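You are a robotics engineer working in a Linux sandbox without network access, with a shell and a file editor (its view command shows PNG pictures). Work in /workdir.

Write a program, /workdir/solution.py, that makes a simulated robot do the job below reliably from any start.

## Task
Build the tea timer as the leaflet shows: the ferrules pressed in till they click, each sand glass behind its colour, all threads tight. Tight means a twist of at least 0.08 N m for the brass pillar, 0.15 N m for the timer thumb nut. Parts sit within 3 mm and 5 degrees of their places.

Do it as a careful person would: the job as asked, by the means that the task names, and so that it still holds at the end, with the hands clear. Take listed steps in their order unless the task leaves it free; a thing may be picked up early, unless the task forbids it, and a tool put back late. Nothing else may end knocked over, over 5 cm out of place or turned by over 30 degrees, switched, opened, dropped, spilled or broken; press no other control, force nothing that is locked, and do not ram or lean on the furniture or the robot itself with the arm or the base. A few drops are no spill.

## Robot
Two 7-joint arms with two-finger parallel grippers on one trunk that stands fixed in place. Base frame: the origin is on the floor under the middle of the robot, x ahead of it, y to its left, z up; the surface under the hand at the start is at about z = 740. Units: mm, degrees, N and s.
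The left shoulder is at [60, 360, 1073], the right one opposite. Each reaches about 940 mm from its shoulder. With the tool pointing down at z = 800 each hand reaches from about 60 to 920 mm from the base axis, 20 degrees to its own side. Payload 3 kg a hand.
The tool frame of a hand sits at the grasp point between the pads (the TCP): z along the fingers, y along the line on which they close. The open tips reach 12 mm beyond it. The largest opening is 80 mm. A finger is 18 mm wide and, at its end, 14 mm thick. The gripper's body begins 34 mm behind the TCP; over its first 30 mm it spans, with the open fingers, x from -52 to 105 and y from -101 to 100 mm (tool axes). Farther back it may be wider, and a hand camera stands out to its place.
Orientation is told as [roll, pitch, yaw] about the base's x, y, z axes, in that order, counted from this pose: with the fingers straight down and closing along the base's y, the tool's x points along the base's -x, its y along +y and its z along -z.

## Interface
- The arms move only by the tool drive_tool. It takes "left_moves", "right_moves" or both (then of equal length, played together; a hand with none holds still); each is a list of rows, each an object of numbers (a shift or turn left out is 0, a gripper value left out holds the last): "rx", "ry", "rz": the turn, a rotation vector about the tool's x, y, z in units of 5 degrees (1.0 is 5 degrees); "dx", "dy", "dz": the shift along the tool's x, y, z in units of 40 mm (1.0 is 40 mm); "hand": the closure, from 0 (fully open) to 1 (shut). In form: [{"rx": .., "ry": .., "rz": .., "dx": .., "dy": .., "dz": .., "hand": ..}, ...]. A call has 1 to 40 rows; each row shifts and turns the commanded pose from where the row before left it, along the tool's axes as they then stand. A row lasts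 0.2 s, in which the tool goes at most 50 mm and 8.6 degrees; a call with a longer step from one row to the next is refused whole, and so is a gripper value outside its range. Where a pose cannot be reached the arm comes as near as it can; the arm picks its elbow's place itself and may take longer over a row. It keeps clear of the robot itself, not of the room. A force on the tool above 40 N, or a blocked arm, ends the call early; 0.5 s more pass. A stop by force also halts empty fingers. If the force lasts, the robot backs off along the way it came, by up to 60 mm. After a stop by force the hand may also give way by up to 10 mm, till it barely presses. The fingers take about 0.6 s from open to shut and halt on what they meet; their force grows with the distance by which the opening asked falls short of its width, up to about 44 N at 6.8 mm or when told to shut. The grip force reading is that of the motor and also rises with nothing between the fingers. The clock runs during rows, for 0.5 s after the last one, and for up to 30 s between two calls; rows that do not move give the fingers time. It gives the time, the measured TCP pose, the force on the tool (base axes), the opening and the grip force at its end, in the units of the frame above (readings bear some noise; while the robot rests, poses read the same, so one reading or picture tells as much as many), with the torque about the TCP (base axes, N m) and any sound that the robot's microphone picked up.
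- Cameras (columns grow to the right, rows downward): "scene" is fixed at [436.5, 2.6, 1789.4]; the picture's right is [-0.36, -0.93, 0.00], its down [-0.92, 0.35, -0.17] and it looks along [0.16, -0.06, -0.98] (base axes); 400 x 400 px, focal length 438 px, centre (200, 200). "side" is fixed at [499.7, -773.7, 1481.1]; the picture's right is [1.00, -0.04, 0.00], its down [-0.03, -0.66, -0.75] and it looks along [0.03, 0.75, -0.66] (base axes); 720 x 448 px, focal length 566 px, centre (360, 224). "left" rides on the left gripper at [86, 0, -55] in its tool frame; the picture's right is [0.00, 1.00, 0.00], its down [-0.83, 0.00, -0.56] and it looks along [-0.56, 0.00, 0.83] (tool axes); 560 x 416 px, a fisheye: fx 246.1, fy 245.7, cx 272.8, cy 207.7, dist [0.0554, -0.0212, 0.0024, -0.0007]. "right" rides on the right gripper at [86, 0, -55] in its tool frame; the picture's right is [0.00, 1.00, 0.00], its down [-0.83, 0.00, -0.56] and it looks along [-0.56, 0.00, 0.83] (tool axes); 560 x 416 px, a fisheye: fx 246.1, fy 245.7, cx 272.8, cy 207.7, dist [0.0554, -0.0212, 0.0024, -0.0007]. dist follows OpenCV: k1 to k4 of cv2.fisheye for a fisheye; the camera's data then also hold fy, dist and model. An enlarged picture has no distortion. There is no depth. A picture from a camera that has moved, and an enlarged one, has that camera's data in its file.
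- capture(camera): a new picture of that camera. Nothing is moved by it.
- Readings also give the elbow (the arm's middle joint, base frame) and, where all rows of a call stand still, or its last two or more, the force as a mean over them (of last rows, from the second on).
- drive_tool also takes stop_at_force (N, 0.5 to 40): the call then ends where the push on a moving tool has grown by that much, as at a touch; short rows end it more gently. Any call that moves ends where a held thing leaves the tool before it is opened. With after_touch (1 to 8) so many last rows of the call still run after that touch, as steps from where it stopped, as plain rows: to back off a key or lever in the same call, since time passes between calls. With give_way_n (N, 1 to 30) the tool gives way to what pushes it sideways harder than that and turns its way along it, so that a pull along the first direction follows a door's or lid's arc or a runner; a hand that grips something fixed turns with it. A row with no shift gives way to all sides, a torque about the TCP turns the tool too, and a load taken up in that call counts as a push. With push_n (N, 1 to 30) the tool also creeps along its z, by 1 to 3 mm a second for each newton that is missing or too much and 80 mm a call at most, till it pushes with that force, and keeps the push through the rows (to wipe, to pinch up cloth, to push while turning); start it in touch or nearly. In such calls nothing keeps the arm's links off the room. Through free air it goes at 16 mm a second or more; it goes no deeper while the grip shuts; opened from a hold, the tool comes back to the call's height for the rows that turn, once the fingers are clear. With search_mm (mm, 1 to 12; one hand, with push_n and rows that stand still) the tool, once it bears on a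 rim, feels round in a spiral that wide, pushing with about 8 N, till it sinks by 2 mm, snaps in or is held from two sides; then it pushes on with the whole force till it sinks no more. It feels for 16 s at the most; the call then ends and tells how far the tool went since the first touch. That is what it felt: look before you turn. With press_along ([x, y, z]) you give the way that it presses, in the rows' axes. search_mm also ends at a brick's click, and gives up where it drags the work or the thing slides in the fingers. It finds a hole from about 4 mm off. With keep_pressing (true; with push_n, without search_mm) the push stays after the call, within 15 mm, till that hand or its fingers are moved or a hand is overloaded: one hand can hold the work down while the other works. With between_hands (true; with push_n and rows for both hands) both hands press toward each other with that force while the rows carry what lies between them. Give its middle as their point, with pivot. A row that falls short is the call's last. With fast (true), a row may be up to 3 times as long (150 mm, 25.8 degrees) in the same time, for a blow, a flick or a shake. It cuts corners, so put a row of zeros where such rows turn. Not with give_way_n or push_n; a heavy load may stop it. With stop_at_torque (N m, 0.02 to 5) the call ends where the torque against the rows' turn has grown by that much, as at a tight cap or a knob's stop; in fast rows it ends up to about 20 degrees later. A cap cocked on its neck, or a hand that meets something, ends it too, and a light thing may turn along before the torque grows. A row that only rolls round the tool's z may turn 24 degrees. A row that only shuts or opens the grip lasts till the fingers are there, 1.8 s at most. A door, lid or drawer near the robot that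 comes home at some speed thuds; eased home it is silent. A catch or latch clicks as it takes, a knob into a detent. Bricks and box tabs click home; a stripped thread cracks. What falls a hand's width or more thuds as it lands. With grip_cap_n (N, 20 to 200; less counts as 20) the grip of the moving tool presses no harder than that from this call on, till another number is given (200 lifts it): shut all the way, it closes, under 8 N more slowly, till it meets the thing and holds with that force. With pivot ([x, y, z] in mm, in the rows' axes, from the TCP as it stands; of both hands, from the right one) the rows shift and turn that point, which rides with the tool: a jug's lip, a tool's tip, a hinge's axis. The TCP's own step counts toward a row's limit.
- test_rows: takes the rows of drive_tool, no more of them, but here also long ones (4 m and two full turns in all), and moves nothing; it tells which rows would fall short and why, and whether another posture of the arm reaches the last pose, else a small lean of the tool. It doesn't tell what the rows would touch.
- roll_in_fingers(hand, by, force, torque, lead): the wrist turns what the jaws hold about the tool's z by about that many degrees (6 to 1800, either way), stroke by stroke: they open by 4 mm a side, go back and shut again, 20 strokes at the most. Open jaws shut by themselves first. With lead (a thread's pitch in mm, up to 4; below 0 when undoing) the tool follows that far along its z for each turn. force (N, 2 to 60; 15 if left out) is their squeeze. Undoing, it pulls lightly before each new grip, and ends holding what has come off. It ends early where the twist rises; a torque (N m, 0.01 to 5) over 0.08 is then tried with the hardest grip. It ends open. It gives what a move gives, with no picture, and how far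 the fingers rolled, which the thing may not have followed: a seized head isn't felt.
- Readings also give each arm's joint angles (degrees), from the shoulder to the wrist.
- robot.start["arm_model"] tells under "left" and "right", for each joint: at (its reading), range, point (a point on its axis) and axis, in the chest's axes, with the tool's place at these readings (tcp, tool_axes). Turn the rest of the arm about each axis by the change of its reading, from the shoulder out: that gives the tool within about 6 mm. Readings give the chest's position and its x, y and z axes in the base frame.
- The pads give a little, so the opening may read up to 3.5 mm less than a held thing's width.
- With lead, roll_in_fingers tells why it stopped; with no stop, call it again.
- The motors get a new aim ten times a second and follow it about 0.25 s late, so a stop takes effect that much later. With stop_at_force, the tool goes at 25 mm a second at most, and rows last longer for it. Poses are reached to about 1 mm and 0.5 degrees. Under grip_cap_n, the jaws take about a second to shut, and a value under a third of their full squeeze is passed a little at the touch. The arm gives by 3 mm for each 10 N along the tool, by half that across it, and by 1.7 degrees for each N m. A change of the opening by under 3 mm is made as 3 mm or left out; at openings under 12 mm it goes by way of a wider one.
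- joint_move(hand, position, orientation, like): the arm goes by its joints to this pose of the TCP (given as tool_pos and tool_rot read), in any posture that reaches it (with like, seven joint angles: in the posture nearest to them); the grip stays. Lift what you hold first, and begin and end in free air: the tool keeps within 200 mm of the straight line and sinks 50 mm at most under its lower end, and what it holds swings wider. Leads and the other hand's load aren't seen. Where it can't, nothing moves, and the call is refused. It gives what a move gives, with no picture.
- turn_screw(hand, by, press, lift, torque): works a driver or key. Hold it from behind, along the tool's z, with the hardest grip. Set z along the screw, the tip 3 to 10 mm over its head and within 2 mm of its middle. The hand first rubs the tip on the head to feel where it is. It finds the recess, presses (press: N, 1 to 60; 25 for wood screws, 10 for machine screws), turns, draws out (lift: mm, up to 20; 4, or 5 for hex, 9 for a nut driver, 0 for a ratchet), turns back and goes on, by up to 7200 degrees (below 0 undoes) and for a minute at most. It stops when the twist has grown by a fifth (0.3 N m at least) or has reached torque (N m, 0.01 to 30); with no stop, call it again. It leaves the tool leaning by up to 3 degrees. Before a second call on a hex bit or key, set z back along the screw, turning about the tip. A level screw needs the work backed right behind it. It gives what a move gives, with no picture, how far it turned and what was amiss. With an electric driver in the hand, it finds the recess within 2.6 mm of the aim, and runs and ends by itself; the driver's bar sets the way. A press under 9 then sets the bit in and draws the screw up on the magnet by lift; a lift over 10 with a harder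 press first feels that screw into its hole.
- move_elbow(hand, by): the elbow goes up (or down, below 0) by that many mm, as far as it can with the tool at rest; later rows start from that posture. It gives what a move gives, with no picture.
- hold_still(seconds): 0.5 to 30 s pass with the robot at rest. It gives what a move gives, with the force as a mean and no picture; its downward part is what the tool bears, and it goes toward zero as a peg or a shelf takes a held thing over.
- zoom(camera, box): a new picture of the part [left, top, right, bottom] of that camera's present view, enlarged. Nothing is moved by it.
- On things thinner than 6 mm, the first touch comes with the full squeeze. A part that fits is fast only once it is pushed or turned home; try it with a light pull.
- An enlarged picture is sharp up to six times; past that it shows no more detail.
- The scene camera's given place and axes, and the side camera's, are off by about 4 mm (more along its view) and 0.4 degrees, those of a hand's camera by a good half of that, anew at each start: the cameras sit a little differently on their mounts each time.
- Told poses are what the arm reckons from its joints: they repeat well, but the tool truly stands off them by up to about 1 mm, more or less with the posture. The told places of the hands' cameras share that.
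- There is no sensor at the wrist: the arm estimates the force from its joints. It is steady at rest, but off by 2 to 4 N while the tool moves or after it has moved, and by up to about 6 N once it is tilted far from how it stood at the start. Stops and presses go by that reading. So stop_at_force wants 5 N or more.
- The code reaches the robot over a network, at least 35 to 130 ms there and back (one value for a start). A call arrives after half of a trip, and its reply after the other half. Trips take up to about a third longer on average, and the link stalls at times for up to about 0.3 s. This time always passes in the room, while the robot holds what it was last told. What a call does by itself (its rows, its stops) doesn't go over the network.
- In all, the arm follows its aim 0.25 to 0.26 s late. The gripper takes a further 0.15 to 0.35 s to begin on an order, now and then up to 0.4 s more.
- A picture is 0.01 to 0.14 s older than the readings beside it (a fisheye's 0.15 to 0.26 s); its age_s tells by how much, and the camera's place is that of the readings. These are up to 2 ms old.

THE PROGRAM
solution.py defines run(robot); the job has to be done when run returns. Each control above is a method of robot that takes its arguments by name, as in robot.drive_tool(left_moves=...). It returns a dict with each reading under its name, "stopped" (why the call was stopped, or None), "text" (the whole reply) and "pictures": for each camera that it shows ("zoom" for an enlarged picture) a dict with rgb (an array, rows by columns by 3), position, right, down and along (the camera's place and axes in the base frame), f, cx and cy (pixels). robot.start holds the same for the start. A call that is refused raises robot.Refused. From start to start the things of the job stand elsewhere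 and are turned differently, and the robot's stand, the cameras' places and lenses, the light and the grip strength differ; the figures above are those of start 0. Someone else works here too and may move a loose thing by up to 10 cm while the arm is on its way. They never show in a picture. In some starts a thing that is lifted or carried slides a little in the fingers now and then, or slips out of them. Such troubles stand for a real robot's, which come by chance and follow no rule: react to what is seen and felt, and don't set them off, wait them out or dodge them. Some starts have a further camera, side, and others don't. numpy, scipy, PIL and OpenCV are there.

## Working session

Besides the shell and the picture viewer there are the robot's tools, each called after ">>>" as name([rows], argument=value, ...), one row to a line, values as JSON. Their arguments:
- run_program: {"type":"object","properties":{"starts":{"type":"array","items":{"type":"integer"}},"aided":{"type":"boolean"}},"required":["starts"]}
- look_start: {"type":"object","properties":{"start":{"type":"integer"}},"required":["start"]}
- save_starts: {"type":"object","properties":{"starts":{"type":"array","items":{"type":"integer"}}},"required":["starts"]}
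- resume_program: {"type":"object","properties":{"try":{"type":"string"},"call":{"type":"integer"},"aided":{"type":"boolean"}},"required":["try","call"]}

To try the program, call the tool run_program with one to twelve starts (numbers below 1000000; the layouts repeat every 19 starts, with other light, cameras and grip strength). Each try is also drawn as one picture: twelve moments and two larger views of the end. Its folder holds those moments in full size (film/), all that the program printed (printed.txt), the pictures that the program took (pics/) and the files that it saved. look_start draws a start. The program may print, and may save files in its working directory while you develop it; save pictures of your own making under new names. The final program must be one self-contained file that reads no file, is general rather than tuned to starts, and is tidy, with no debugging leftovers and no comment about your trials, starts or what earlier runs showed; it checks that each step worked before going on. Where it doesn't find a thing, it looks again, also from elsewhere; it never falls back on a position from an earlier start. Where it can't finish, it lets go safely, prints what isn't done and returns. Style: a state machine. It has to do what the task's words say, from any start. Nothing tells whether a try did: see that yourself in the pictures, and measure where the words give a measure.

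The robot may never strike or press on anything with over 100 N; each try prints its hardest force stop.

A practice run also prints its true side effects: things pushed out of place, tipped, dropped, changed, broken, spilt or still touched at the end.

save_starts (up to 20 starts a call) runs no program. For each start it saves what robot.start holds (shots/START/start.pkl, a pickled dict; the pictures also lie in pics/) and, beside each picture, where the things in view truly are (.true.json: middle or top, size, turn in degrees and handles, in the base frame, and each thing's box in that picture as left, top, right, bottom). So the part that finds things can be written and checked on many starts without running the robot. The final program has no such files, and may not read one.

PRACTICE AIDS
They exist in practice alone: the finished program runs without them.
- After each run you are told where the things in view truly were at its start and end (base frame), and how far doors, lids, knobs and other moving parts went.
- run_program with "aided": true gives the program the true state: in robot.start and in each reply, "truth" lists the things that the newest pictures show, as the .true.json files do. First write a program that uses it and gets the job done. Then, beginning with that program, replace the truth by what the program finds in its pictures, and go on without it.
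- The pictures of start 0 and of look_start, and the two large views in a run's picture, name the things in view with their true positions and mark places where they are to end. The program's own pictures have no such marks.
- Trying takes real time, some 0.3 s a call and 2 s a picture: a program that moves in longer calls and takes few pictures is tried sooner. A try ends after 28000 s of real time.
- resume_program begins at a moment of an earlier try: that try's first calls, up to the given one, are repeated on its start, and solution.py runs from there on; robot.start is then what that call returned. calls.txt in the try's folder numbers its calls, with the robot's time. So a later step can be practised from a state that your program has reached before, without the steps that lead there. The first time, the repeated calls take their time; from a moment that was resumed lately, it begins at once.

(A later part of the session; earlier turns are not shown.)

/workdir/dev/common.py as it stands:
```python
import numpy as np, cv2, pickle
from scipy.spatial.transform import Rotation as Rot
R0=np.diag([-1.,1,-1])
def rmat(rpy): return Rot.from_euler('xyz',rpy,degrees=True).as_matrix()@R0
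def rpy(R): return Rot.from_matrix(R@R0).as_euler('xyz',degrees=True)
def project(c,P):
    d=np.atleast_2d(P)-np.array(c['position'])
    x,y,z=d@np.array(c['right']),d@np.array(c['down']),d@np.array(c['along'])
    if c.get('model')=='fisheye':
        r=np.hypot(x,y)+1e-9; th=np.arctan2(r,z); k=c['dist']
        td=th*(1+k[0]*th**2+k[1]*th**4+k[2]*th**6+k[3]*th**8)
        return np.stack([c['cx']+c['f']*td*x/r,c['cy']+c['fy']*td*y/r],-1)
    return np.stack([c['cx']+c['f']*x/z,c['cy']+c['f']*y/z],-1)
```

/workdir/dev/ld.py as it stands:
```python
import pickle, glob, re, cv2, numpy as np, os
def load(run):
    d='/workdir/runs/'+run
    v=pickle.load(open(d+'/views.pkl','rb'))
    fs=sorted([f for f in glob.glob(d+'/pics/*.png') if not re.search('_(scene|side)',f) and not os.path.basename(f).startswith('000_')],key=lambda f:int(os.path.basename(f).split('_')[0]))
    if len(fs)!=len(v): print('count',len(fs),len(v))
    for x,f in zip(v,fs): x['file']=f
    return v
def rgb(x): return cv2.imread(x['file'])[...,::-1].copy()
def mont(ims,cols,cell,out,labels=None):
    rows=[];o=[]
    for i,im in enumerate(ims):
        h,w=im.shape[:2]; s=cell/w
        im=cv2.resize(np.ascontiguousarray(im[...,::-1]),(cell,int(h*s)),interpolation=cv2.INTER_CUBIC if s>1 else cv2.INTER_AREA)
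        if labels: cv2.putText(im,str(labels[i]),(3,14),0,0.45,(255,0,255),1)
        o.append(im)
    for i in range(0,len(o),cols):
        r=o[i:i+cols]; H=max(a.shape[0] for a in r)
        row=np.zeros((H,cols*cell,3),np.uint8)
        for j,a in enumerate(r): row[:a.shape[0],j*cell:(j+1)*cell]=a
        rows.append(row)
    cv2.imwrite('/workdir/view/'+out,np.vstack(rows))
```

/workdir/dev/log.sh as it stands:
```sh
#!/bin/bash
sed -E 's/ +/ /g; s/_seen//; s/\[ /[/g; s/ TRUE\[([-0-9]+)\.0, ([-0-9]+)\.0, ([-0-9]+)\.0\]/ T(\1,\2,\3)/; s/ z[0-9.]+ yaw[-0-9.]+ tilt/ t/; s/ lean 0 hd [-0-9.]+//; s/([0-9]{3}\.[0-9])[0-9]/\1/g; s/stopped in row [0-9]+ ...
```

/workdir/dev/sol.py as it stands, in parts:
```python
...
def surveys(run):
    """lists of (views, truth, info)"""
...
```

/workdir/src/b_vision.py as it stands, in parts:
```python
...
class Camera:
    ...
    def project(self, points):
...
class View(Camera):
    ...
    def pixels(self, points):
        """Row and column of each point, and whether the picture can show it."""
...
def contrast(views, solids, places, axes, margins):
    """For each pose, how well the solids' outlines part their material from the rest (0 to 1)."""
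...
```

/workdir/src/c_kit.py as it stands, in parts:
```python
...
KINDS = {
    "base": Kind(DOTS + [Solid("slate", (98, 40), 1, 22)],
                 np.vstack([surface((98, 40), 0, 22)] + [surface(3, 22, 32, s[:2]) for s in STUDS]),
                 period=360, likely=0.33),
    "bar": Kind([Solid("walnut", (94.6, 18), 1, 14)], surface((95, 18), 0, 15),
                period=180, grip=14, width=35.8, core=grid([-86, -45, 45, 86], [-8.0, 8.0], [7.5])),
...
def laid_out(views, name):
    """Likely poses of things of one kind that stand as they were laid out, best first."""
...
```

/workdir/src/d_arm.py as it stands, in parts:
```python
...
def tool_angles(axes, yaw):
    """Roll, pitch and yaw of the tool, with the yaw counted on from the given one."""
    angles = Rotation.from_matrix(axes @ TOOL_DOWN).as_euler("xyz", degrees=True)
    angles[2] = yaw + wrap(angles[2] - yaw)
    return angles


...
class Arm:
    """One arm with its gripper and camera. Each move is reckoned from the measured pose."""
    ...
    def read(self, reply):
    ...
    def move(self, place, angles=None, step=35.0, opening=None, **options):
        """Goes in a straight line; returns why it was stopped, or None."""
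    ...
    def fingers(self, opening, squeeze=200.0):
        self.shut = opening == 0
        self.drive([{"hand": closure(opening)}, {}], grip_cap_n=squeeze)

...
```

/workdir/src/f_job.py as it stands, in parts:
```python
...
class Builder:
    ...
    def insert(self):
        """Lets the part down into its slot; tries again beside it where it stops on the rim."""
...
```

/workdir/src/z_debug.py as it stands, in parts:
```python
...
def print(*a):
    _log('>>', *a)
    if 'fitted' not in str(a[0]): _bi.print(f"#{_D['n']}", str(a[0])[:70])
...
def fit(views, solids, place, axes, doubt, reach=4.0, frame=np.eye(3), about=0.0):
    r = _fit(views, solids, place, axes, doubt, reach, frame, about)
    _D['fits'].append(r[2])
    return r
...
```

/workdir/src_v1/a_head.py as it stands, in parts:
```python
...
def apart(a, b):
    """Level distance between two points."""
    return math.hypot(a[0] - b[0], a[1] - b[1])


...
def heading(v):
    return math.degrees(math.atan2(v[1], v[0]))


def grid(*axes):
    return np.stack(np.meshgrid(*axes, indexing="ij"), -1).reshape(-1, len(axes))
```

```bash
cd /workdir; cat > dev/sv6.py <<'EOF'
from sol import *
run=sys.argv[1]
views,_,xs=next(surveys(run))
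print([v.white for v in views])
for name in ('ferrule','nut'):
    print(name,[(p[:2].round(0).tolist(),round(float(s),2)) for p,a,s in laid_out(views,name)])
ims=[]
for v in views:
    pass
pts=[(494,24),(396,181),(374,-120),(624,29),(565,122)]
rows=[]
import glob
d='/workdir/runs/'+run
sc=sorted([f for f in glob.glob(d+'/pics/*_scene.png') if not os.path.basename(f).startswith('000_')])[0]
rg=[cv2.imread(sc)[...,::-1]]+[rgb(x) for x in xs]
for p in pts:
    row=[]
    for v,im in zip(views,rg):
        P=np.array([*p,749.]); u=v.project(P); sh=v.pixels(P[None])[2][0]
        M=np.array([[5,0,80-5*u[0]],[0,5,80-5*u[1]]],float)
        c=cv2.warpAffine(np.ascontiguousarray(im),M,(160,160),flags=cv2.INTER_CUBIC)
        if not sh: c=c//3
        row.append(c)
    rows.append(np.hstack(row))
cv2.imwrite('/workdir/view/sv6.png',np.vstack(rows)[...,::-1])
EOF
cd dev; python sv6.py 032_start130
```

```text
[array([5.34, 0.14, 0.08], dtype=float32), array([5.43, 0.16, 0.08], dtype=float32), array([5.43, 0.16, 0.08], dtype=float32), array([5.43, 0.16, 0.08], dtype=float32), array([5.17, 0.16, 0.08], dtype=float32), array([5.17, 0.16, 0.08], dtype=float32), array([5.17, 0.16, 0.08], dtype=float32)]
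ferrule [([564.0, 123.0], 0.74), ([622.0, 29.0], 0.71), ([490.0, 23.0], 0.44), ([372.0, -126.0], 0.38), ([393.0, 178.0], 0.37), ([667.0, -353.0], 0.32), ([676.0, -269.0], 0.26), ([569.0, -61.0], 0.21), ([690.0, 112.0], 0.17)]
nut [([492.0, 24.0], 0.83), ([621.0, 30.0], 0.74), ([563.0, 124.0], 0.71), ([372.0, -121.0], 0.7), ([663.0, -349.0], 0.53), ([670.0, -265.0], 0.46), ([397.0, 180.0], 0.43), ([569.0, -67.0], 0.3)]
```

View /workdir/view/sv6.png

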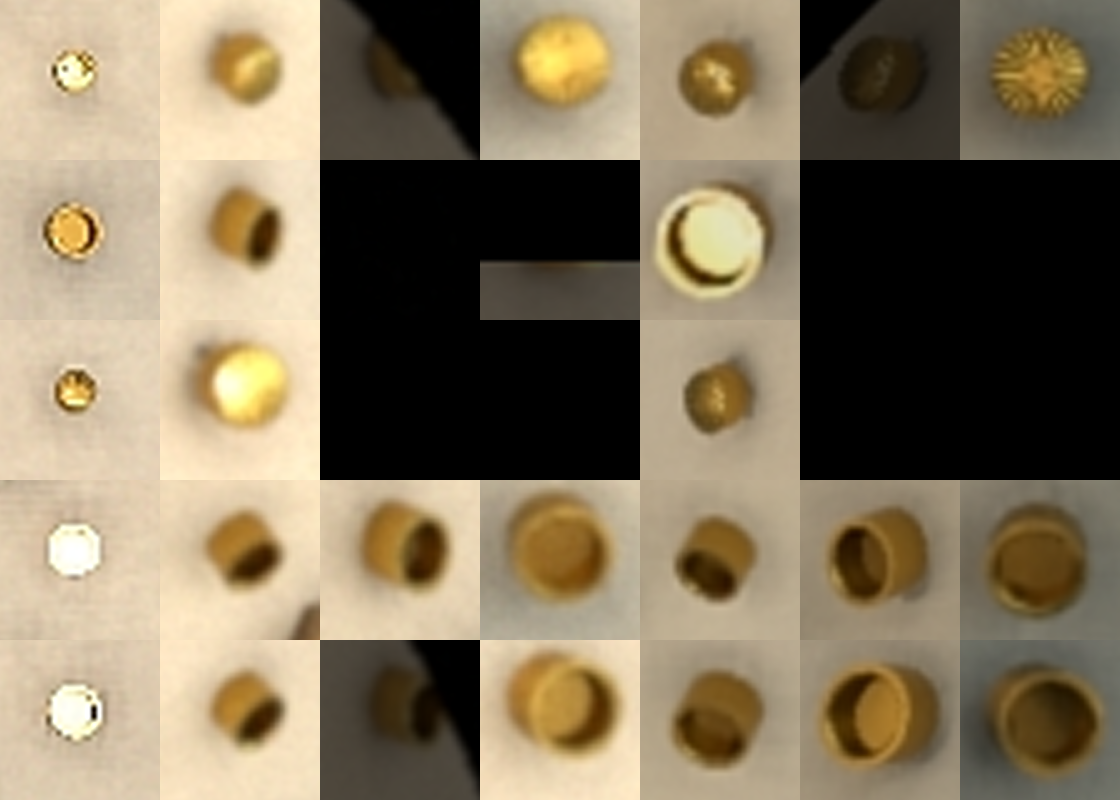

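```bash
cd /workdir; L(){ dev/log.sh $1 | awk -v a=$2 -v b=$3 '{ if (match($0,/#[0-9]+/)) n=substr($0,RSTART+1,RLENGTH-1)+0; if (n>=a && n<=b) print }' | cut -c1-${4:-210}; }; echo 128; L 032_start128 415 545; dev/log.sh 032_start128 | grep "base:" | awk '{print $1,$3,$4,$5}' | tr '\n' ';'
```

```text
128
 #417 887s bring: miss [0.27 0.24 -0.22] off [-1.27 0.24] lean 0.4
 #418 889 drive p[638.7, -96.3, 881.0] F[0.1, -3.0, 0.1] gap 20.9 TOUCH row 7 
 #419 890s insert: INSPECT
 #424 base: [693.1 -38.88] 50.91 sc0.98
 #424 sunk: nut mid[639.1 -95.73 873.3] z864.9 sc0.98
 #424 894s inspect: SCREW right
 #428 963 roll_ p[639.2, -94.9, 876.4] F[-0.1, -2.9, 0.2] gap 33.1 1080.0 
 #429 1023 roll_ p[638.9, -94.8, 873.7] F[0.1, -1.9, -0.7] gap 33.1 900.0 
 #430 1077 roll_ p[629.4, -94.3, 874.3] F[-1.3, -0.5, 1.1] gap 21.2 410.0 the arm has no room for the strokes 
 #431 1105 roll_ p[626.4, -85.9, 871.6] F[-1.8, -2.2, -0.8] gap 0.0 41.0 the grip shut on nothing 
 #436 1117 roll_ p[626.3, -86.4, 871.6] F[-0.1, 0.0, -1.1] gap 0.0 0.0 the jaws are shut, and hold nothing 
 #441 1128 roll_ p[625.9, -86.1, 871.4] F[-1.9, -2.4, 0.4] gap 0.0 0.0 the jaws are shut, and hold nothing 
 #446 1139 roll_ p[626.5, -86.2, 871.4] F[-1.1, -1.4, 0.6] gap 0.0 0.0 the jaws are shut, and hold nothing 
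>> screw: the nut does not get tight
 #477 1184s survey: base(699,-23) nut(719,-365) board(621,-279) holde(726,199) leafl(940,0) cpu7
 #477 1184s calibrate: INSPECT
 #481 base: [699.8 -22.25] 46.85 sc0.98
 #481 sunk: nut mid[641.8 -75.11 867.6] z859.1 sc0.98
 #481 1196s inspect: SCREW right
 #485 1268 roll_ p[642.4, -74.1, 875.3] F[-1.4, -1.6, -1.1] gap 33.5 900.0 
 #486 1328 roll_ p[642.5, -74.1, 875.8] F[-1.2, -1.4, 0.4] gap 34.2 449.0 TIGHT 
 #488 1331 drive p[642.5, -74.1, 875.8] F[-0.2, -0.9, -0.6] gap 21.2 TWIST 
 #495 base: [699.7 -22.05] 46.52 sc0.97
 #495 sunk: nut mid[641.3 -74.53 867.2] z858.7 sc0.97
>> nut fitted
 #495 1339s inspect: CHOOSE right
 #495 1339s choose: nut 78.0 right cost 7 angles [0. -12. -40.] open 35
 #499 standing: nut mid[720.6 -362.0 748.6] z740.1 sc0.90
 #507 base: [700.1 -22.68] 46.90 sc1.00
 #509 held: foot [2.82 -0. 16.35] -> [3.05 0.15 16.41] turn [-0.03 0.48 -0. ] gap 20.9 mid[749.0 37.75 912.9] sc[0.57 0.06 0.08 0. ]
 #512 base: [699.9 -22.42] 46.42 sc1.00
 #514 1368s bring: miss [0.76 0.11 0.32] off [-0.67 0.11] lean 0.2
 #515 1370 drive p[748.9, 37.4, 882.2] F[-0.1, -3.0, 1.8] gap 20.9 TOUCH row 7 
 #516 1371s insert: INSPECT
 #522 base: [699.6 -23. ] 46.30 sc1.00
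 #522 sunk: nut mid[749.3 37.6 873.0] z864.6 sc1.00
 #522 1384s inspect: SCREW left
 #526 1452 roll_ p[749.1, 39.0, 877.6] F[-0.5, 1.2, 1.3] gap 34.2 980.0 
 #527 1514 roll_ p[748.8, 39.5, 876.4] F[-1.0, 1.1, 0.2] gap 34.2 900.0 
 #528 1550 roll_ p[749.9, 39.3, 875.1] F[-1.8, 1.4, 1.1] gap 34.2 287.0 TIGHT 
 #530 1552 drive p[749.9, 39.3, 875.1] F[-1.2, 1.9, 1.2] gap 21.2 TWIST 
 #537 base: [699.2 -22.74] 46.45 sc1.00
 #537 sunk: nut mid[748.8 37.82 866.9] z858.4 sc1.00
>> nut fitted
 #537 1558s inspect: CHOOSE left
 #537 1558s choose: FINISH
>> the tea timer is built
>> END t=1565 undone 0 surveys 2 mem 230MB
#88 [693.8 -39.06] 50.91;#93 [693.9 -39.11] 51.31;#102 [694.1 -39.01] 51.29;#116 [693.0 -38.95] 50.62;#128 [692.6 -39.09] 50.35;#133 [692.9 -39.42] 50.37;#143 [693.0 -39.98] 49.90;#157 [692.4 -39.76] 50.33;#171 [692.9 -38.26] 50.55;#176 [692.9 -38.19] 50.95;#190 [692.9 -38.05] 50.67;#200 [693.1 -37.94] 50.56;#213 [692.4 -38.62] 50.60;#218 [692.9 -37.92] 50.49;#227 [692.8 -38.45] 50.82;#241 [692.9 -38.32] 50.77;#255 [691.7 -38.34] 49.91;#260 [692.4 -39.57] 49.85;#270 [692.6 -39.58] 50.46;#282 [692.6 -39.77] 50.44;#295 [692.3 -39.6 ];#300 [692.8 -39.6 ];#309 [692.8 -39.58] 50.63;#321 [692.6 -39.37] 50.38;#326 [692.6 -39.55] 50.37;#335 [692.7 -39.49] 50.37;#347 [692.5 -39.41] 50.40;#352 [692.6 -39.9 ];#362 [692.5 -39.55] 50.39;#367 [692.7 -38.16] 50.67;#393 [692.4 -38.62] 51.03;#405 [692.6 -38.23] 50.67;#410 [693.1 -38.24] 50.63;#424 [693.1 -38.88] 50.91;#481 [699.8 -22.25] 46.85;#495 [699.7 -22.05] 46.52;#507 [700.1 -22.68] 46.90;#512 [699.9 -22.42] 46.42;#522 [699.6 -23. ];#537 [699.2 -22.74] 46.45;
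```

```bash
cd /workdir; cat > dev/L.sh <<'EOF'
#!/bin/bash
/workdir/dev/log.sh $1 | awk -v a=$2 -v b=$3 '{ if (match($0,/#[0-9]+/)) n=substr($0,RSTART+1,RLENGTH-1)+0; if (n>=a && n<=b) print }' | cut -c1-${4:-210}
EOF
chmod +x dev/L.sh; echo 126; dev/L.sh 032_start126 430 490;  echo 133; dev/L.sh 032_start133 420 490; echo 134; dev/L.sh 032_start134 432 530
```

```text
126
 #432 base: [623.3 42.71] 169.5 sc0.96
 #432 sunk: red glass mid[585.3 43.66 804.8] z759.9 sc0.96
>> red glass fitted
 #432 880s inspect: CHOOSE left
 #432 880s choose: bar 0 right cost 4 angles [0. 0. 4.67] open 50
 #437 base: [622.2 41.49] 169.5 sc0.95
 #441 standing: bar mid[752.8 -302.7 747.4] z740.0 sc0.85
 #441 hollows False 0.032 white [5.32 0.16 0.07]
 #443 903 drive p[753.4, -302.2, 767.1] F[-1.2, 0.4, 1.9] gap 49.7 TOUCH row 7 
 #444 904 drive p[753.3, -302.2, 767.0] F[-1.2, -0.2, 1.8] gap 49.8 TOUCH row 3 
>> grasp: the right arm was stopped: the force on the tool changed by as much as was asked; the commanded pose now lies on the row's line, as far along as the tool got
 #470 939s survey: base(622,41) nut(536,-169) nut(691,-98) board(815,-120) holde(788,283) bar(669,-251) leafl(1050,20) cpu8
 #470 939s calibrate: CHOOSE
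 #470 939s choose: bar 0 right cost 4 angles [0. 0. 3.08] open 50
 #473 base: [622.8 41.78] 169.4 sc0.91
 #477 standing: bar mid[668.7 -251. 747.4] z739.9 sc0.74
 #477 hollows False 0.028 white [5.32 0.16 0.07]
 #485 glasses: True [0.97, 0.99, 0.9]
 #487 held: foot [-0.17 -0. 14.46] -> [-0.09 -0.04 14.57] turn [0. -0.04 -0.03] gap 35.8 mid[609.0 -32.55 909.0] sc[0.68 0.6 0.05 -0.14]
133
 #420 1106 drive p[532.2, -225.8, 873.4] F[1.0, 0.9, -0.3] gap 21.0 TWIST 
 #427 base: [479.0 -166.5] 136.3 sc0.88
 #427 sunk: nut mid[531.3 -224.7 866.4] z858.0 sc0.91
>> nut fitted
 #427 1117s inspect: CHOOSE left
 #427 1117s choose: nut 78.0 right cost 2 angles [0. 0. 45.] open 35
 #432 standing: None sc0.00
 #432 1131s choose: EXAMINE
 #445 examine_views: None sc0.00
>> examine: no nut lies where one was thought to be
 #470 1186s survey: base(479,-167) board(770,-340) holde(713,88) nut(638,30,748,l0?) leafl(960,40) cpu6
 #470 1186s calibrate: CHOOSE
 #470 1186s choose: EXAMINE
 #482 examine_views: nut mid[639.1 31.36 748.5 ] z740.0 sc0.83 way 0.181
 #482 1208s choose: nut 78.0 left cost 2 angles [0. 0. -15.] open 35
 #486 standing: nut mid[638.2 31.22 748.4] z740.0 sc0.76
134
 #438 base: [503.9 -98.9 ] -0.53 sc0.97
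 #438 sunk: nut mid[425.8 -92.08 866.8 ] z858.3 sc0.97
>> nut fitted
 #438 1061s inspect: CHOOSE right
 #438 1061s choose: nut 78.0 right cost 3 angles [0. 0. 130.] open 35
 #442 standing: nut mid[637.6 -163.7 748.7 ] z740.2 sc0.83
>> grasp: the nut is not in the fingers
 #472 1113s survey: base(504,-99) board(764,-274) holde(733,98) nut(567,-191,748,l0?) leafl(960,-80) cpu6
 #472 1113s calibrate: CHOOSE
 #472 1113s choose: EXAMINE
 #484 examine_views: nut mid[567.2 -190.3 748.5 ] z740.0 sc0.84 way 0.209
 #484 1135s choose: nut 78.0 right cost 2 angles [0. 0. 85.] open 35
 #488 standing: nut mid[566.9 -190.6 748.4] z740.0 sc0.75
 #493 1159 drive p[566.0, -189.7, 919.3] F[0.0, -1.2, -1.5] gap 0.0 the held thing left the tool; the commanded pose is now the measured one ['heard: thud']
>> grasp: the part slipped out of the right hand
 #519 1194s survey: base(504,-99) board(764,-274) holde(733,98) nut(566,-190,748,l0?) leafl(960,-100) cpu7
 #519 1194s calibrate: CHOOSE
 #519 1194s choose: EXAMINE
```

```bash
cd /workdir; for r in runs/0{1,2,3}*; do [ -f $r/log.txt ] && dev/log.sh $(basename $r) | grep "roll_" | sed -E 's/.*gap [0-9.]+ -?[0-9.]+ ?//' | sed "s|$| |" ; done | sort | uniq -c | sort -rn | head; grep -l "no room for the strokes" runs/*/log.txt; dev/L.sh 032_start128 395 416; ls runs/032_start128/film
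```

```text
    302  
    187 TIGHT  
      3 the jaws are shut, and hold nothing  
      3 the arm has no room for the strokes  
      2 the grip shut on nothing  
runs/030_start117/log.txt
runs/032_start128/log.txt
 #397 standing: nut mid[773.3 -193.8 748.6] z740.1 sc0.85
 #405 base: [692.6 -38.23] 50.67 sc0.99
 #407 held: foot [-0.28 -0. 15.85] -> [-0.09 0.1 16.49] turn [-0.02 0.52 -0. ] gap 20.9 mid[638.6 -96.13 910.8] sc[0.82 0.81 0.01 0. ]
 #410 base: [693.1 -38.24] 50.63 sc0.99
 #412 880s bring: miss [-0.43 -0.05 -0.11] off [0.43 -0.05] lean 0.4
 #413 882 drive p[639.2, -95.1, 885.0] F[-1.4, -3.1, -0.8] gap 20.9 TOUCH row 7 
 #414 884 drive p[639.1, -95.4, 884.7] F[-1.6, -3.2, -0.7] gap 20.9 TOUCH row 4 
00_0s.png
01_24s.png
02_79s.png
03_114s.png
04_145s.png
05_243s.png
06_439s.png
07_557s.png
08_693s.png
09_856s.png
10_1268s.png
11_1565s.png
```

```bash
cd /workdir; dev/log.sh 030_start117 | grep -B6 -A8 "no room for" | cut -c1-200; cat > /tmp/h.py <<'EOF'
import sys; sys.path.insert(0,'/workdir/dev')
from sol import *
for run in ('032_start128','030_start117'):
    for x in load(run):
        if x['state']=='inspect' and x['step'][0] in('nut','pillar'):
            p,a,g=x['hand']; print(run,x['n'],x['step'],x['side'],p.round(0),tool_angles(a,0).round(0))
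EOF
python /tmp/h.py; cat dev/kin.py | head -60
```

```text
 #97 156s insert: INSPECT
 #102 base: [575.6 -39.88] -12.14 sc0.90
 #102 sunk: pillar mid[500.4 -17.72 820.1] z766.1 sc0.90
 #102 159s inspect: SCREW right
 #106 229 roll_ p[499.7, -18.4, 844.7] F[-0.1, 0.7, -1.4] gap 28.6 1060.0 
 #107 293 roll_ p[497.4, -18.2, 845.5] F[0.6, 1.3, -1.0] gap 28.5 541.0 
 #108 321 roll_ p[497.4, -18.2, 845.5] F[0.6, 1.3, -1.0] gap 17.6 2.0 the arm has no room for the strokes 
 #109 349 roll_ p[497.4, -18.2, 845.5] F[0.6, 1.4, -0.8] gap 17.6 2.0 the arm has no room for the strokes 
 #114 423 roll_ p[490.5, -5.9, 848.6] F[-0.5, 1.7, -0.4] gap 28.5 700.0 
 #116 426 drive p[490.4, -6.2, 848.6] F[-0.7, 2.9, 1.1] gap 16.9 TWIST 
 #123 base: [565.2 -29.75] -13.91 sc0.89
 #123 sunk: pillar mid[490.8 -5.27 815.8] z761.9 sc0.89
>> pillar fitted
 #123 436s inspect: CHOOSE right
 #123 436s choose: pillar 78.0 right cost 0 angles [0. 0. 30.] open 32
 #127 standing: pillar mid[660.9 -245.0 803.6] z749.6 sc0.81
032_start128 102 ('pillar', np.float64(-78.0)) right [640. -96. 922.] [ 0.  0. 51.]
032_start128 116 ('pillar', np.float64(-78.0)) right [641. -97. 922.] [ 0. -0. 52.]
032_start128 143 ('pillar', np.float64(78.0)) left [738.  25. 922.] [  0.   0. -45.]
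032_start128 157 ('pillar', np.float64(78.0)) left [738.  23. 922.] [  0.   0. -45.]
032_start128 424 ('nut', np.float64(-78.0)) right [639. -94. 956.] [ 0. -0. 71.]
032_start128 481 ('nut', np.float64(-78.0)) right [642. -77. 956.] [-0. -0. 72.]
032_start128 495 ('nut', np.float64(-78.0)) right [642. -75. 956.] [ 0.  0. 77.]
032_start128 522 ('nut', np.float64(78.0)) left [750.  39. 957.] [   0.    0. -154.]
032_start128 537 ('nut', np.float64(78.0)) left [750.  38. 956.] [   0.   -0. -154.]
030_start117 102 ('pillar', np.float64(-78.0)) right [501. -17. 922.] [-0.  0. 58.]
030_start117 123 ('pillar', np.float64(-78.0)) right [500. -18. 922.] [-0. -0. 58.]
030_start117 149 ('pillar', np.float64(78.0)) right [642. -43. 922.] [ 0. -0. 51.]
030_start117 163 ('pillar', np.float64(78.0)) right [642. -43. 923.] [ 0.  0. 47.]
030_start117 472 ('nut', np.float64(-78.0)) right [492.  -5. 957.] [-0. -0. 60.]
030_start117 487 ('nut', np.float64(-78.0)) right [492.  -6. 956.] [-0.  0. 60.]
030_start117 513 ('nut', np.float64(78.0)) right [642. -46. 956.] [ 0. -0. 50.]
030_start117 529 ('nut', np.float64(78.0)) right [642. -46. 956.] [-0.  0. 50.]
import numpy as np, pickle
from common import *
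def rotvec(w):
    t=np.linalg.norm(w)
    if t<1e-12: return np.eye(3)
    k=w/t; K=np.array([[0,-k[2],k[1]],[k[2],0,-k[0]],[-k[1],k[0],0]])
    return np.eye(3)+np.sin(t)*K+(1-np.cos(t))*K@K
class Kin:
    def __init__(s,start,side):
        m=start['arm_model'][side]
        C=np.array(start['chest axes']).T; o=np.array(start['chest position'])
        s.at=np.array(m['at']); s.lo,s.hi=np.array(m['range']).T
        s.pt=np.array(m['point'])@C.T+o; s.ax=np.array(m['axis'])@C.T
        s.ax/=np.linalg.norm(s.ax,axis=1,keepdims=True)
        s.tcp=C@m['tcp']+o; s.R=C@np.array(m['tool_axes']).T
    def fk(s,q):
        R=np.eye(3); t=np.zeros(3); A=[];P=[]
        for a,p,d in zip(s.ax,s.pt,np.radians(q-s.at)):
            A.append(R@a);P.append(R@p+t)
            Q=rotvec(a*d); t=t+R@(p-Q@p); R=R@Q
        return R@s.tcp+t,R@s.R,np.array(A),np.array(P)
    def ik(s,p,R,q0,it=100):
        q=np.array(q0,float)
        for _ in range(it):
            pp,RR,A,P=s.fk(q)
            e=np.r_[p-pp,300*Rot.from_matrix(R@RR.T).as_rotvec()]
            if np.linalg.norm(e)<.3: return q
            J=np.vstack([np.cross(A,pp-P).T,300*A.T])
            dq=np.degrees(J.T@np.linalg.solve(J@J.T+100*np.eye(6),e))
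            q=np.clip(q+dq*min(1,15/np.abs(dq).max()),s.lo,s.hi)
        return None
if __name__=='__main__':
    st=pickle.load(open('/workdir/shots/8/start.pkl','rb'))
    k=Kin(st,'right')
    print(k.fk(np.array([26.7, 52.5, -2.4, 79.1, 2.6, 48.5, 23.4]))[:2], k.R)
    for tilt in (0,15,30,45):
      for z in (752,780,830,880,920,980,1050):
        q=np.array([0,30,0,100,0,50,0.]); 
        for r in range(500,1100,5):
            q2=k.ik(np.array([60+r,-360,z]),rmat([0,-tilt,0]),q)
            if q2 is None: break
            q=q2
        qq=np.array([0,30,0,100,0,50,0.]); 
        for r2 in range(500,0,-5):
            q2=k.ik(np.array([60+r2,-360,z]),rmat([0,-tilt,0]),qq)
            if q2 is None: break
            qq=q2
        print(tilt,z,r-5,q.round(),r2+5,qq.round())
```

```bash
cd /workdir; cp solution.py /tmp/sol_debug.py; cat > solution.py <<'EOF'
def run(robot):
    s=robot.start
    print(s['right_joint angles'], s['right_tool_rot'], s['right_elbow'], s['right_tool_pos'])
    for i in range(4):
        r=robot.roll_in_fingers(hand='right',by=1800,force=20,torque=0.25,lead=1.0)
        print(r['time'], r['right_joint angles'], r['right_tool_rot'], r['right_elbow'], r['right_tool_pos'], r['fingers rolled'], r['stopped'], r['left_elbow'], r['left_tool_pos'])
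        if r['stopped']: break
EOF
python - <<'EOF'
import pickle
s=pickle.load(open('/workdir/shots/8/start.pkl','rb'))
print(s['arm_model']['right']['range'])
EOF
```

```text
[[-164.0, 164.0], [-99.0, 99.0], [-164.0, 164.0], [6.0, 174.0], [-164.0, 164.0], [-33.0, 179.0], [-209.0, 119.0]]
```

>>> resume_program(try="032_start128", call=427)

```text
start 128: the program ran to its end; ended at 1077 s after 3 calls; force stops 1, the hardest at 43 N; side effects: timer nut1 is still touched; picture: runs/033_start128/film.png
truly, at the start (base frame, mm): timer base middle [694.0, -39.0, 756.0], turned 51.0 degrees; green sand glass middle [728.0, 203.0, 791.0], turned -73.0 degrees; yellow sand glass middle [744.0, 150.0, 791.0], turned -73.0 degrees; red sand glass middle [712.0, 255.0, 791.0], turned -73.0 degrees; walnut bar middle [501.0, -39.0, 747.0], turned 109.0 degrees; brass pillar middle [605.0, -241.0, 804.0], turned -65.0 degrees; timer thumb nut middle [722.0, -363.0, 748.0], turned -92.0 degrees; brass pillar middle [639.0, -314.0, 804.0], turned -65.0 degrees; timer thumb nut middle [774.0, -193.0, 748.0], turned 138.0 degrees; brass ferrule middle [558.0, 105.0, 749.0], turned -108.0 degrees; brass ferrule middle [503.0, 118.0, 749.0], turned -79.0 degrees; brass ferrule middle [586.0, 191.0, 749.0], turned -44.0 degrees; pillar board middle [622.0, -278.0, 750.0], turned -65.0 degrees; glass holder middle [728.0, 203.0, 752.0], turned -73.0 degrees
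truly, at the end (base frame, mm): timer base middle [690.0, -37.0, 756.0], turned 48.0 degrees; green sand glass middle [661.0, -60.0, 804.0], turned 25.0 degrees; yellow sand glass middle [685.0, -33.0, 804.0], turned -171.0 degrees; red sand glass middle [710.0, -6.0, 804.0], turned 175.0 degrees; walnut bar middle [686.0, -33.0, 852.0], turned 48.0 degrees; brass pillar middle [634.0, -91.0, 816.0], turned -70.0 degrees; timer thumb nut middle [722.0, -363.0, 748.0], turned -92.0 degrees; brass pillar middle [738.0, 25.0, 816.0], turned -41.0 degrees; timer thumb nut middle [634.0, -91.0, 867.0], turned 149.0 degrees; brass ferrule middle [661.0, -60.0, 764.0], turned -45.0 degrees; brass ferrule middle [686.0, -33.0, 764.0], turned -66.0 degrees; brass ferrule middle [710.0, -5.0, 764.0], turned -167.0 degrees; pillar board middle [622.0, -277.0, 750.0], turned -65.0 degrees; leaflet middle [946.0, -1.0, 873.0], turned -81.0 degrees; glass holder middle [727.0, 203.0, 752.0], turned -73.0 degrees
[36.6, 29.7, -12.9, 107.5, 9.7, 43.8, -52.3] [0.2, -0.2, 70.6] [253.1, -239.9, 1308.0] [639.2, -94.9, 879.7]
962.6 [54.3, 34.3, -32.3, 106.4, 24.0, 46.6, 119.1] [-0.1, -0.5, -109.5] [233.1, -194.0, 1294.9] [639.3, -94.6, 876.3] 1080.0 None [13.1, 340.0, 1396.1] [422.8, 519.9, 1029.9]
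1023.3 [54.9, 34.8, -33.0, 106.4, 25.6, 46.7, 118.8] [-0.4, -0.2, -110.3] [233.0, -192.1, 1293.0] [639.0, -94.8, 873.8] 900.0 None [13.1, 340.0, 1396.1] [422.9, 519.9, 1029.9]
1076.7 [88.0, 88.8, -90.2, 103.5, 88.6, 90.2, 118.9] [-0.2, -0.2, -134.5] [154.1, -47.1, 1080.0] [629.4, -94.5, 874.2] 410.0 the arm has no room for the strokes [13.1, 340.0, 1396.1] [422.9, 519.8, 1029.9]
```

```bash
cd /workdir; cat src/a_head.py src/b_vision.py src/d_arm.py > solution.py; cat >> solution.py <<'EOF'
def run(robot):
    s=robot.start
    print(s['right_joint angles'], s['right_tool_rot'], s['right_elbow'], s['right_tool_pos'])
    a=Arm.__new__(Arm); a.robot=robot; a.side='right'; a.sign=-1; a.shoulder=np.array([60,-360,1073.]); a.clicks=0; a.shut=True
    a.read(s); a.aim,a.aim_angles=a.place,a.angles
    for way in (1,1,1,1,-1,1):
        a.fingers(35)
        a.move(a.place,[0,0,heading(a.place-a.shoulder)+90*way-45*a.sign])
        r=a.read(robot.roll_in_fingers(hand='right',by=1800 if way>0 else -540,force=20,torque=0.25 if way>0 else 0.5,lead=way))
        print(round(r['time']), r['right_joint angles'], r['right_tool_rot'], r['right_elbow'][2], r['right_tool_pos'], a.gap, r['fingers rolled'], r['stopped'])
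EOF
```

```text
(no output)
```

>>> resume_program(try="032_start128", call=427)

```text
start 128: the program ran to its end; ended at 1229 s after 18 calls; force stops 0; side effects: none; picture: runs/034_start128/film.png
truly, at the start (base frame, mm): timer base middle [694.0, -39.0, 756.0], turned 51.0 degrees; green sand glass middle [728.0, 203.0, 791.0], turned -73.0 degrees; yellow sand glass middle [744.0, 150.0, 791.0], turned -73.0 degrees; red sand glass middle [712.0, 255.0, 791.0], turned -73.0 degrees; walnut bar middle [501.0, -39.0, 747.0], turned 109.0 degrees; brass pillar middle [605.0, -241.0, 804.0], turned -65.0 degrees; timer thumb nut middle [722.0, -363.0, 748.0], turned -92.0 degrees; brass pillar middle [639.0, -314.0, 804.0], turned -65.0 degrees; timer thumb nut middle [774.0, -193.0, 748.0], turned 138.0 degrees; brass ferrule middle [558.0, 105.0, 749.0], turned -108.0 degrees; brass ferrule middle [503.0, 118.0, 749.0], turned -79.0 degrees; brass ferrule middle [586.0, 191.0, 749.0], turned -44.0 degrees; pillar board middle [622.0, -278.0, 750.0], turned -65.0 degrees; glass holder middle [728.0, 203.0, 752.0], turned -73.0 degrees
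truly, at the end (base frame, mm): timer base middle [687.0, -43.0, 756.0], turned 46.0 degrees; green sand glass middle [656.0, -65.0, 804.0], turned 25.0 degrees; yellow sand glass middle [682.0, -39.0, 804.0], turned -172.0 degrees; red sand glass middle [708.0, -12.0, 804.0], turned 179.0 degrees; walnut bar middle [682.0, -39.0, 852.0], turned 47.0 degrees; brass pillar middle [629.0, -95.0, 816.0], turned -71.0 degrees; timer thumb nut middle [722.0, -363.0, 748.0], turned -92.0 degrees; brass pillar middle [736.0, 18.0, 816.0], turned -43.0 degrees; timer thumb nut middle [629.0, -96.0, 867.0], turned 161.0 degrees; brass ferrule middle [657.0, -66.0, 764.0], turned -47.0 degrees; brass ferrule middle [682.0, -39.0, 764.0], turned -68.0 degrees; brass ferrule middle [708.0, -12.0, 764.0], turned -168.0 degrees; pillar board middle [622.0, -277.0, 750.0], turned -65.0 degrees; leaflet middle [946.0, -1.0, 873.0], turned -81.0 degrees; glass holder middle [727.0, 203.0, 752.0], turned -73.0 degrees
[36.6, 29.7, -12.9, 107.5, 9.7, 43.8, -52.3] [0.2, -0.2, 70.6] [253.1, -239.9, 1308.0] [639.2, -94.9, 879.7]
969 [42.5, 31.0, -19.2, 107.2, 14.3, 44.3, 116.5] [-0.3, 0.0, -101.0] 1304.0 [638.6, -94.5, 876.1] 34.2 1160.0 None
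1050 [22.6, 29.4, 2.2, 108.2, -2.0, 42.0, 32.0] [0.0, -0.5, -5.9] 1307.9 [638.1, -94.5, 873.6] 33.8 1061.0 the twist at the wrist rose to the torque asked for
1089 [16.1, 29.8, 9.1, 108.1, -6.7, 42.6, -1.1] [0.0, -0.1, 30.1] 1307.1 [637.5, -95.0, 873.4] 34.2 305.0 the twist at the wrist rose to the torque asked for
1144 [18.2, 28.9, 7.3, 108.8, -5.7, 42.3, 10.1] [-0.3, -0.3, 18.6] 1309.9 [634.1, -92.9, 876.3] 54.0 421.0 the twist at the wrist rose to the torque asked for
1196 [-4.9, 32.3, 32.2, 109.2, -24.7, 45.2, -119.3] [0.4, 0.6, 160.3] 1303.0 [628.9, -95.1, 878.5] 34.2 -540.0 None
1228 [34.4, 28.3, -10.0, 109.7, 7.1, 42.8, 33.4] [0.0, 0.2, -13.1] 1312.9 [629.0, -95.2, 878.1] 34.2 351.0 the twist at the wrist rose to the torque asked for
```

```bash
cd /workdir; cat src/a_head.py src/b_vision.py src/d_arm.py > solution.py; cat >> solution.py <<'EOF'
def run(robot):
    s=robot.start
    a=Arm.__new__(Arm); a.robot=robot; a.side='right'; a.sign=-1; a.shoulder=np.array([60,-360,1073.]); a.clicks=0; a.shut=True
    a.read(s); a.aim,a.aim_angles=a.place,a.angles
    a.fingers(35); n=0
    for i in range(13):
        a.move(a.place,[0,0,heading(a.place-a.shoulder)+130-45*a.sign])
        r=a.read(robot.roll_in_fingers(hand='right',by=260,force=20,torque=0.25,lead=1))
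        print(round(r['time']), r['right_joint angles'][2::4], r['right_tool_pos'], a.gap, r['fingers rolled'], r['stopped'])
        n+=bool(r['stopped'])
        if n==3: break
    print(r['text'][:900])
EOF
```

```text
(no output)
```

>>> resume_program(try="032_start128", call=427)

```text
start 128: the program ran to its end; ended at 1140 s after 27 calls; force stops 0; side effects: none; picture: runs/035_start128/film.png
truly, at the start (base frame, mm): timer base middle [694.0, -39.0, 756.0], turned 51.0 degrees; green sand glass middle [728.0, 203.0, 791.0], turned -73.0 degrees; yellow sand glass middle [744.0, 150.0, 791.0], turned -73.0 degrees; red sand glass middle [712.0, 255.0, 791.0], turned -73.0 degrees; walnut bar middle [501.0, -39.0, 747.0], turned 109.0 degrees; brass pillar middle [605.0, -241.0, 804.0], turned -65.0 degrees; timer thumb nut middle [722.0, -363.0, 748.0], turned -92.0 degrees; brass pillar middle [639.0, -314.0, 804.0], turned -65.0 degrees; timer thumb nut middle [774.0, -193.0, 748.0], turned 138.0 degrees; brass ferrule middle [558.0, 105.0, 749.0], turned -108.0 degrees; brass ferrule middle [503.0, 118.0, 749.0], turned -79.0 degrees; brass ferrule middle [586.0, 191.0, 749.0], turned -44.0 degrees; pillar board middle [622.0, -278.0, 750.0], turned -65.0 degrees; glass holder middle [728.0, 203.0, 752.0], turned -73.0 degrees
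truly, at the end (base frame, mm): timer base middle [691.0, -39.0, 756.0], turned 49.0 degrees; green sand glass middle [663.0, -63.0, 804.0], turned 26.0 degrees; yellow sand glass middle [687.0, -35.0, 804.0], turned -169.0 degrees; red sand glass middle [711.0, -7.0, 804.0], turned 176.0 degrees; walnut bar middle [687.0, -36.0, 852.0], turned 49.0 degrees; brass pillar middle [636.0, -94.0, 816.0], turned -69.0 degrees; timer thumb nut middle [722.0, -363.0, 748.0], turned -92.0 degrees; brass pillar middle [738.0, 24.0, 816.0], turned -40.0 degrees; timer thumb nut middle [636.0, -94.0, 867.0], turned 160.0 degrees; brass ferrule middle [663.0, -63.0, 764.0], turned -44.0 degrees; brass ferrule middle [687.0, -35.0, 764.0], turned -64.0 degrees; brass ferrule middle [711.0, -7.0, 764.0], turned -165.0 degrees; pillar board middle [622.0, -277.0, 750.0], turned -65.0 degrees; leaflet middle [946.0, -1.0, 873.0], turned -81.0 degrees; glass holder middle [727.0, 203.0, 752.0], turned -73.0 degrees
915 [-19.8, 76.1] [639.0, -94.8, 879.4] 34.6 260.0 None
932 [-11.6, 79.5] [639.0, -94.7, 878.5] 34.2 260.0 None
949 [-10.1, 80.8] [639.5, -95.1, 878.0] 34.6 260.0 None
966 [-8.8, 81.0] [639.4, -95.0, 877.5] 34.6 260.0 None
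983 [-8.0, 81.1] [639.1, -94.8, 877.0] 34.2 260.0 None
1000 [-7.5, 81.1] [639.4, -94.9, 875.7] 34.6 260.0 None
1017 [-7.3, 81.3] [639.4, -95.1, 874.9] 34.6 260.0 None
1034 [-7.2, 81.8] [639.3, -94.8, 874.7] 34.2 260.0 None
1068 [24.1, -79.1] [639.4, -95.3, 874.0] 33.8 138.0 the twist at the wrist rose to the torque asked for
1084 [-7.0, 81.9] [636.5, -92.3, 873.4] 34.2 260.0 None
1102 [-6.9, 81.2] [639.2, -95.9, 874.1] 34.6 260.0 None
1122 [-6.9, 82.4] [636.5, -93.5, 873.4] 34.2 260.0 None
1140 [-6.9, 81.2] [639.2, -95.6, 873.2] 34.2 260.0 None
time: 1140.3
left_tool_pos: [422.9, 519.8, 1029.9]
left_tool_rot: [0.0, -0.2, -0.1]
left_ft_force: [-1.7, 0.7, 1.3]
left_mean force: [-1.48, 0.7, 1.43]
left_ft_torque: [-0.06, -0.17, 0.01]
left_finger_gap: 33.8
left_gripper_force: 0.1
left_joint angles: [-23.4, -23.7, -0.5, 149.7, -0.1, 53.9, -23.8]
left_elbow: [13.1, 340.0, 1396.1]
right_tool_pos: [639.2, -95.6, 873.2]
right_tool_rot: [-0.1, -0.1, -59.8]
right_ft_force: [-0.8, -3.1, -0.1]
right_mean force: [-0.95, -3.39, -0.25]
right_ft_torque: [0.33, -0.07, -0.02]
right_finger_gap: 34.2
right_gripper_force: 0.0
right_joint angles: [31.0, 29.8, -6.9, 107.7, 4.9, 42.8, 81.2]
right_elbow: [260.9, -250.9, 1306.1]
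chest position: [-0.0, -0.1, 1073.0]
chest axes: [[1.0, 0.0, 0.0], [0.0, 1.0, 0.0], [0.0, 0.0, 1.0]]
stops so far: 1, the hardest at 43 N
fingers rolled: 260.0
strokes: 2
```

```bash
cd /workdir; grep -l -- "-540" runs/*/log.txt | head; cat > dev/sv7.py <<'EOF'
from sol import *
import re
from multiprocessing import Pool
def one(run):
    try: views,_,xs=next(surveys(run))
    except StopIteration: return []
    log=open('/workdir/runs/'+run+'/log.txt').read()
    T=[(m[0],np.array([float(m[1]),float(m[2]),740])) for m in re.findall(r'standing_seen: (ferrule|nut) mid\[\s*([-0-9.]+)\s+([-0-9.]+)',log)]
    out=[];seen=[]
    nud=grid([-3,0,3],[-3,0,3],[0.0])
    for n,p in T:
        if any(apart(p,q)<20 for q in seen): continue
        seen.append(p)
        s=[float(contrast(views,KINDS[k].solids,p+nud,np.eye(3),(3.5,)).max()) for k in('ferrule','nut')]
        s2=[float(max(fit(views,KINDS[k].solids,p,np.eye(3),[5,5,0,0,0,0],6)[2] for _ in [0])) for k in('ferrule','nut')]
        if max(s)>0.25: out.append((run[-3:],n,*np.round(s,2),*np.round(s2,2)))
    return out
runs=[os.path.basename(r) for r in sorted(glob.glob('/workdir/runs/0[23][0-4]_start1??'))]
with Pool(6) as P: R=[x for r in P.map(one,runs) for x in r]
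pickle.dump(R,open('/tmp/sv7.pkl','wb'))
for k in('ferrule','nut'):
    A=np.array([r[2:] for r in R if r[1]==k]); print(k,len(A))
    print(' own',np.sort(A[:,int(k=='nut')])[:8])
    print(' f-n',np.sort(A[:,0]-A[:,1])[[0,1,2,3,4,-5,-4,-3,-2,-1]])
    print(' f/n',np.sort(A[:,0]/A[:,1])[[0,1,2,3,4,-5,-4,-3,-2,-1]])
    print(' fit f-n',np.sort(A[:,2]-A[:,3])[[0,1,2,3,4,-5,-4,-3,-2,-1]])
EOF
cd dev; nproc; python sv7.py
```

```text
2multiprocessing.pool.RemoteTraceback: 
"""
Traceback (most recent call last):
  File "/workdir/dev/sv7.py", line 5, in one
    try: views,_,xs=next(surveys(run))
                    ~~~~^^^^^^^^^^^^^^
  File "/workdir/dev/sol.py", line 19, in surveys
    V=load(run); d='/workdir/runs/'+run
  File "/workdir/dev/ld.py", line 4, in load
    v=pickle.load(open(d+'/views.pkl','rb'))
                  ~~~~^^^^^^^^^^^^^^^^^^^^^
FileNotFoundError: [Errno 2] No such file or directory: '/workdir/runs/033_start128/views.pkl'
"""

The above exception was the direct cause of the following exception:

Traceback (most recent call last):
  File "/workdir/dev/sv7.py", line 19, in <module>
    with Pool(6) as P: R=[x for r in P.map(one,runs) for x in r]
                                     ~~~~~^^^^^^^^^^
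FileNotFoundError: [Errno 2] No such file or directory: '/workdir/runs/033_start128/views.pkl'
```

```bash
cd /workdir/dev; sed -i "s|^runs=.*|runs=[r.split('/')[-2] for r in sorted(glob.glob('/workdir/runs/0[23][0-4]_start1??/views.pkl'))]|; s/Pool(6)/Pool(2)/" sv7.py; python sv7.py
```

```text
ferrule 107
 own [0.48 0.55 0.55 0.56 0.56 0.6  0.61 0.61]
 f-n [-0.13 -0.11 -0.09 -0.07 -0.07  0.1   0.1   0.11  0.11  0.2 ]
 f/n [0.81 0.82 0.9  0.9  0.9  1.16 1.17 1.19 1.21 1.34]
 fit f-n [-0.13 -0.1  -0.09 -0.09 -0.09  0.21  0.23  0.23  0.26  0.26]
nut 69
 own [0.54 0.56 0.56 0.58 0.58 0.59 0.6  0.63]
 f-n [-0.54 -0.54 -0.48 -0.48 -0.47 -0.25 -0.24 -0.23 -0.22 -0.13]
 f/n [0.39 0.41 0.41 0.42 0.42 0.62 0.63 0.63 0.64 0.78]
 fit f-n [-0.49 -0.49 -0.48 -0.46 -0.45 -0.2  -0.18 -0.17 -0.16  0.  ]
```

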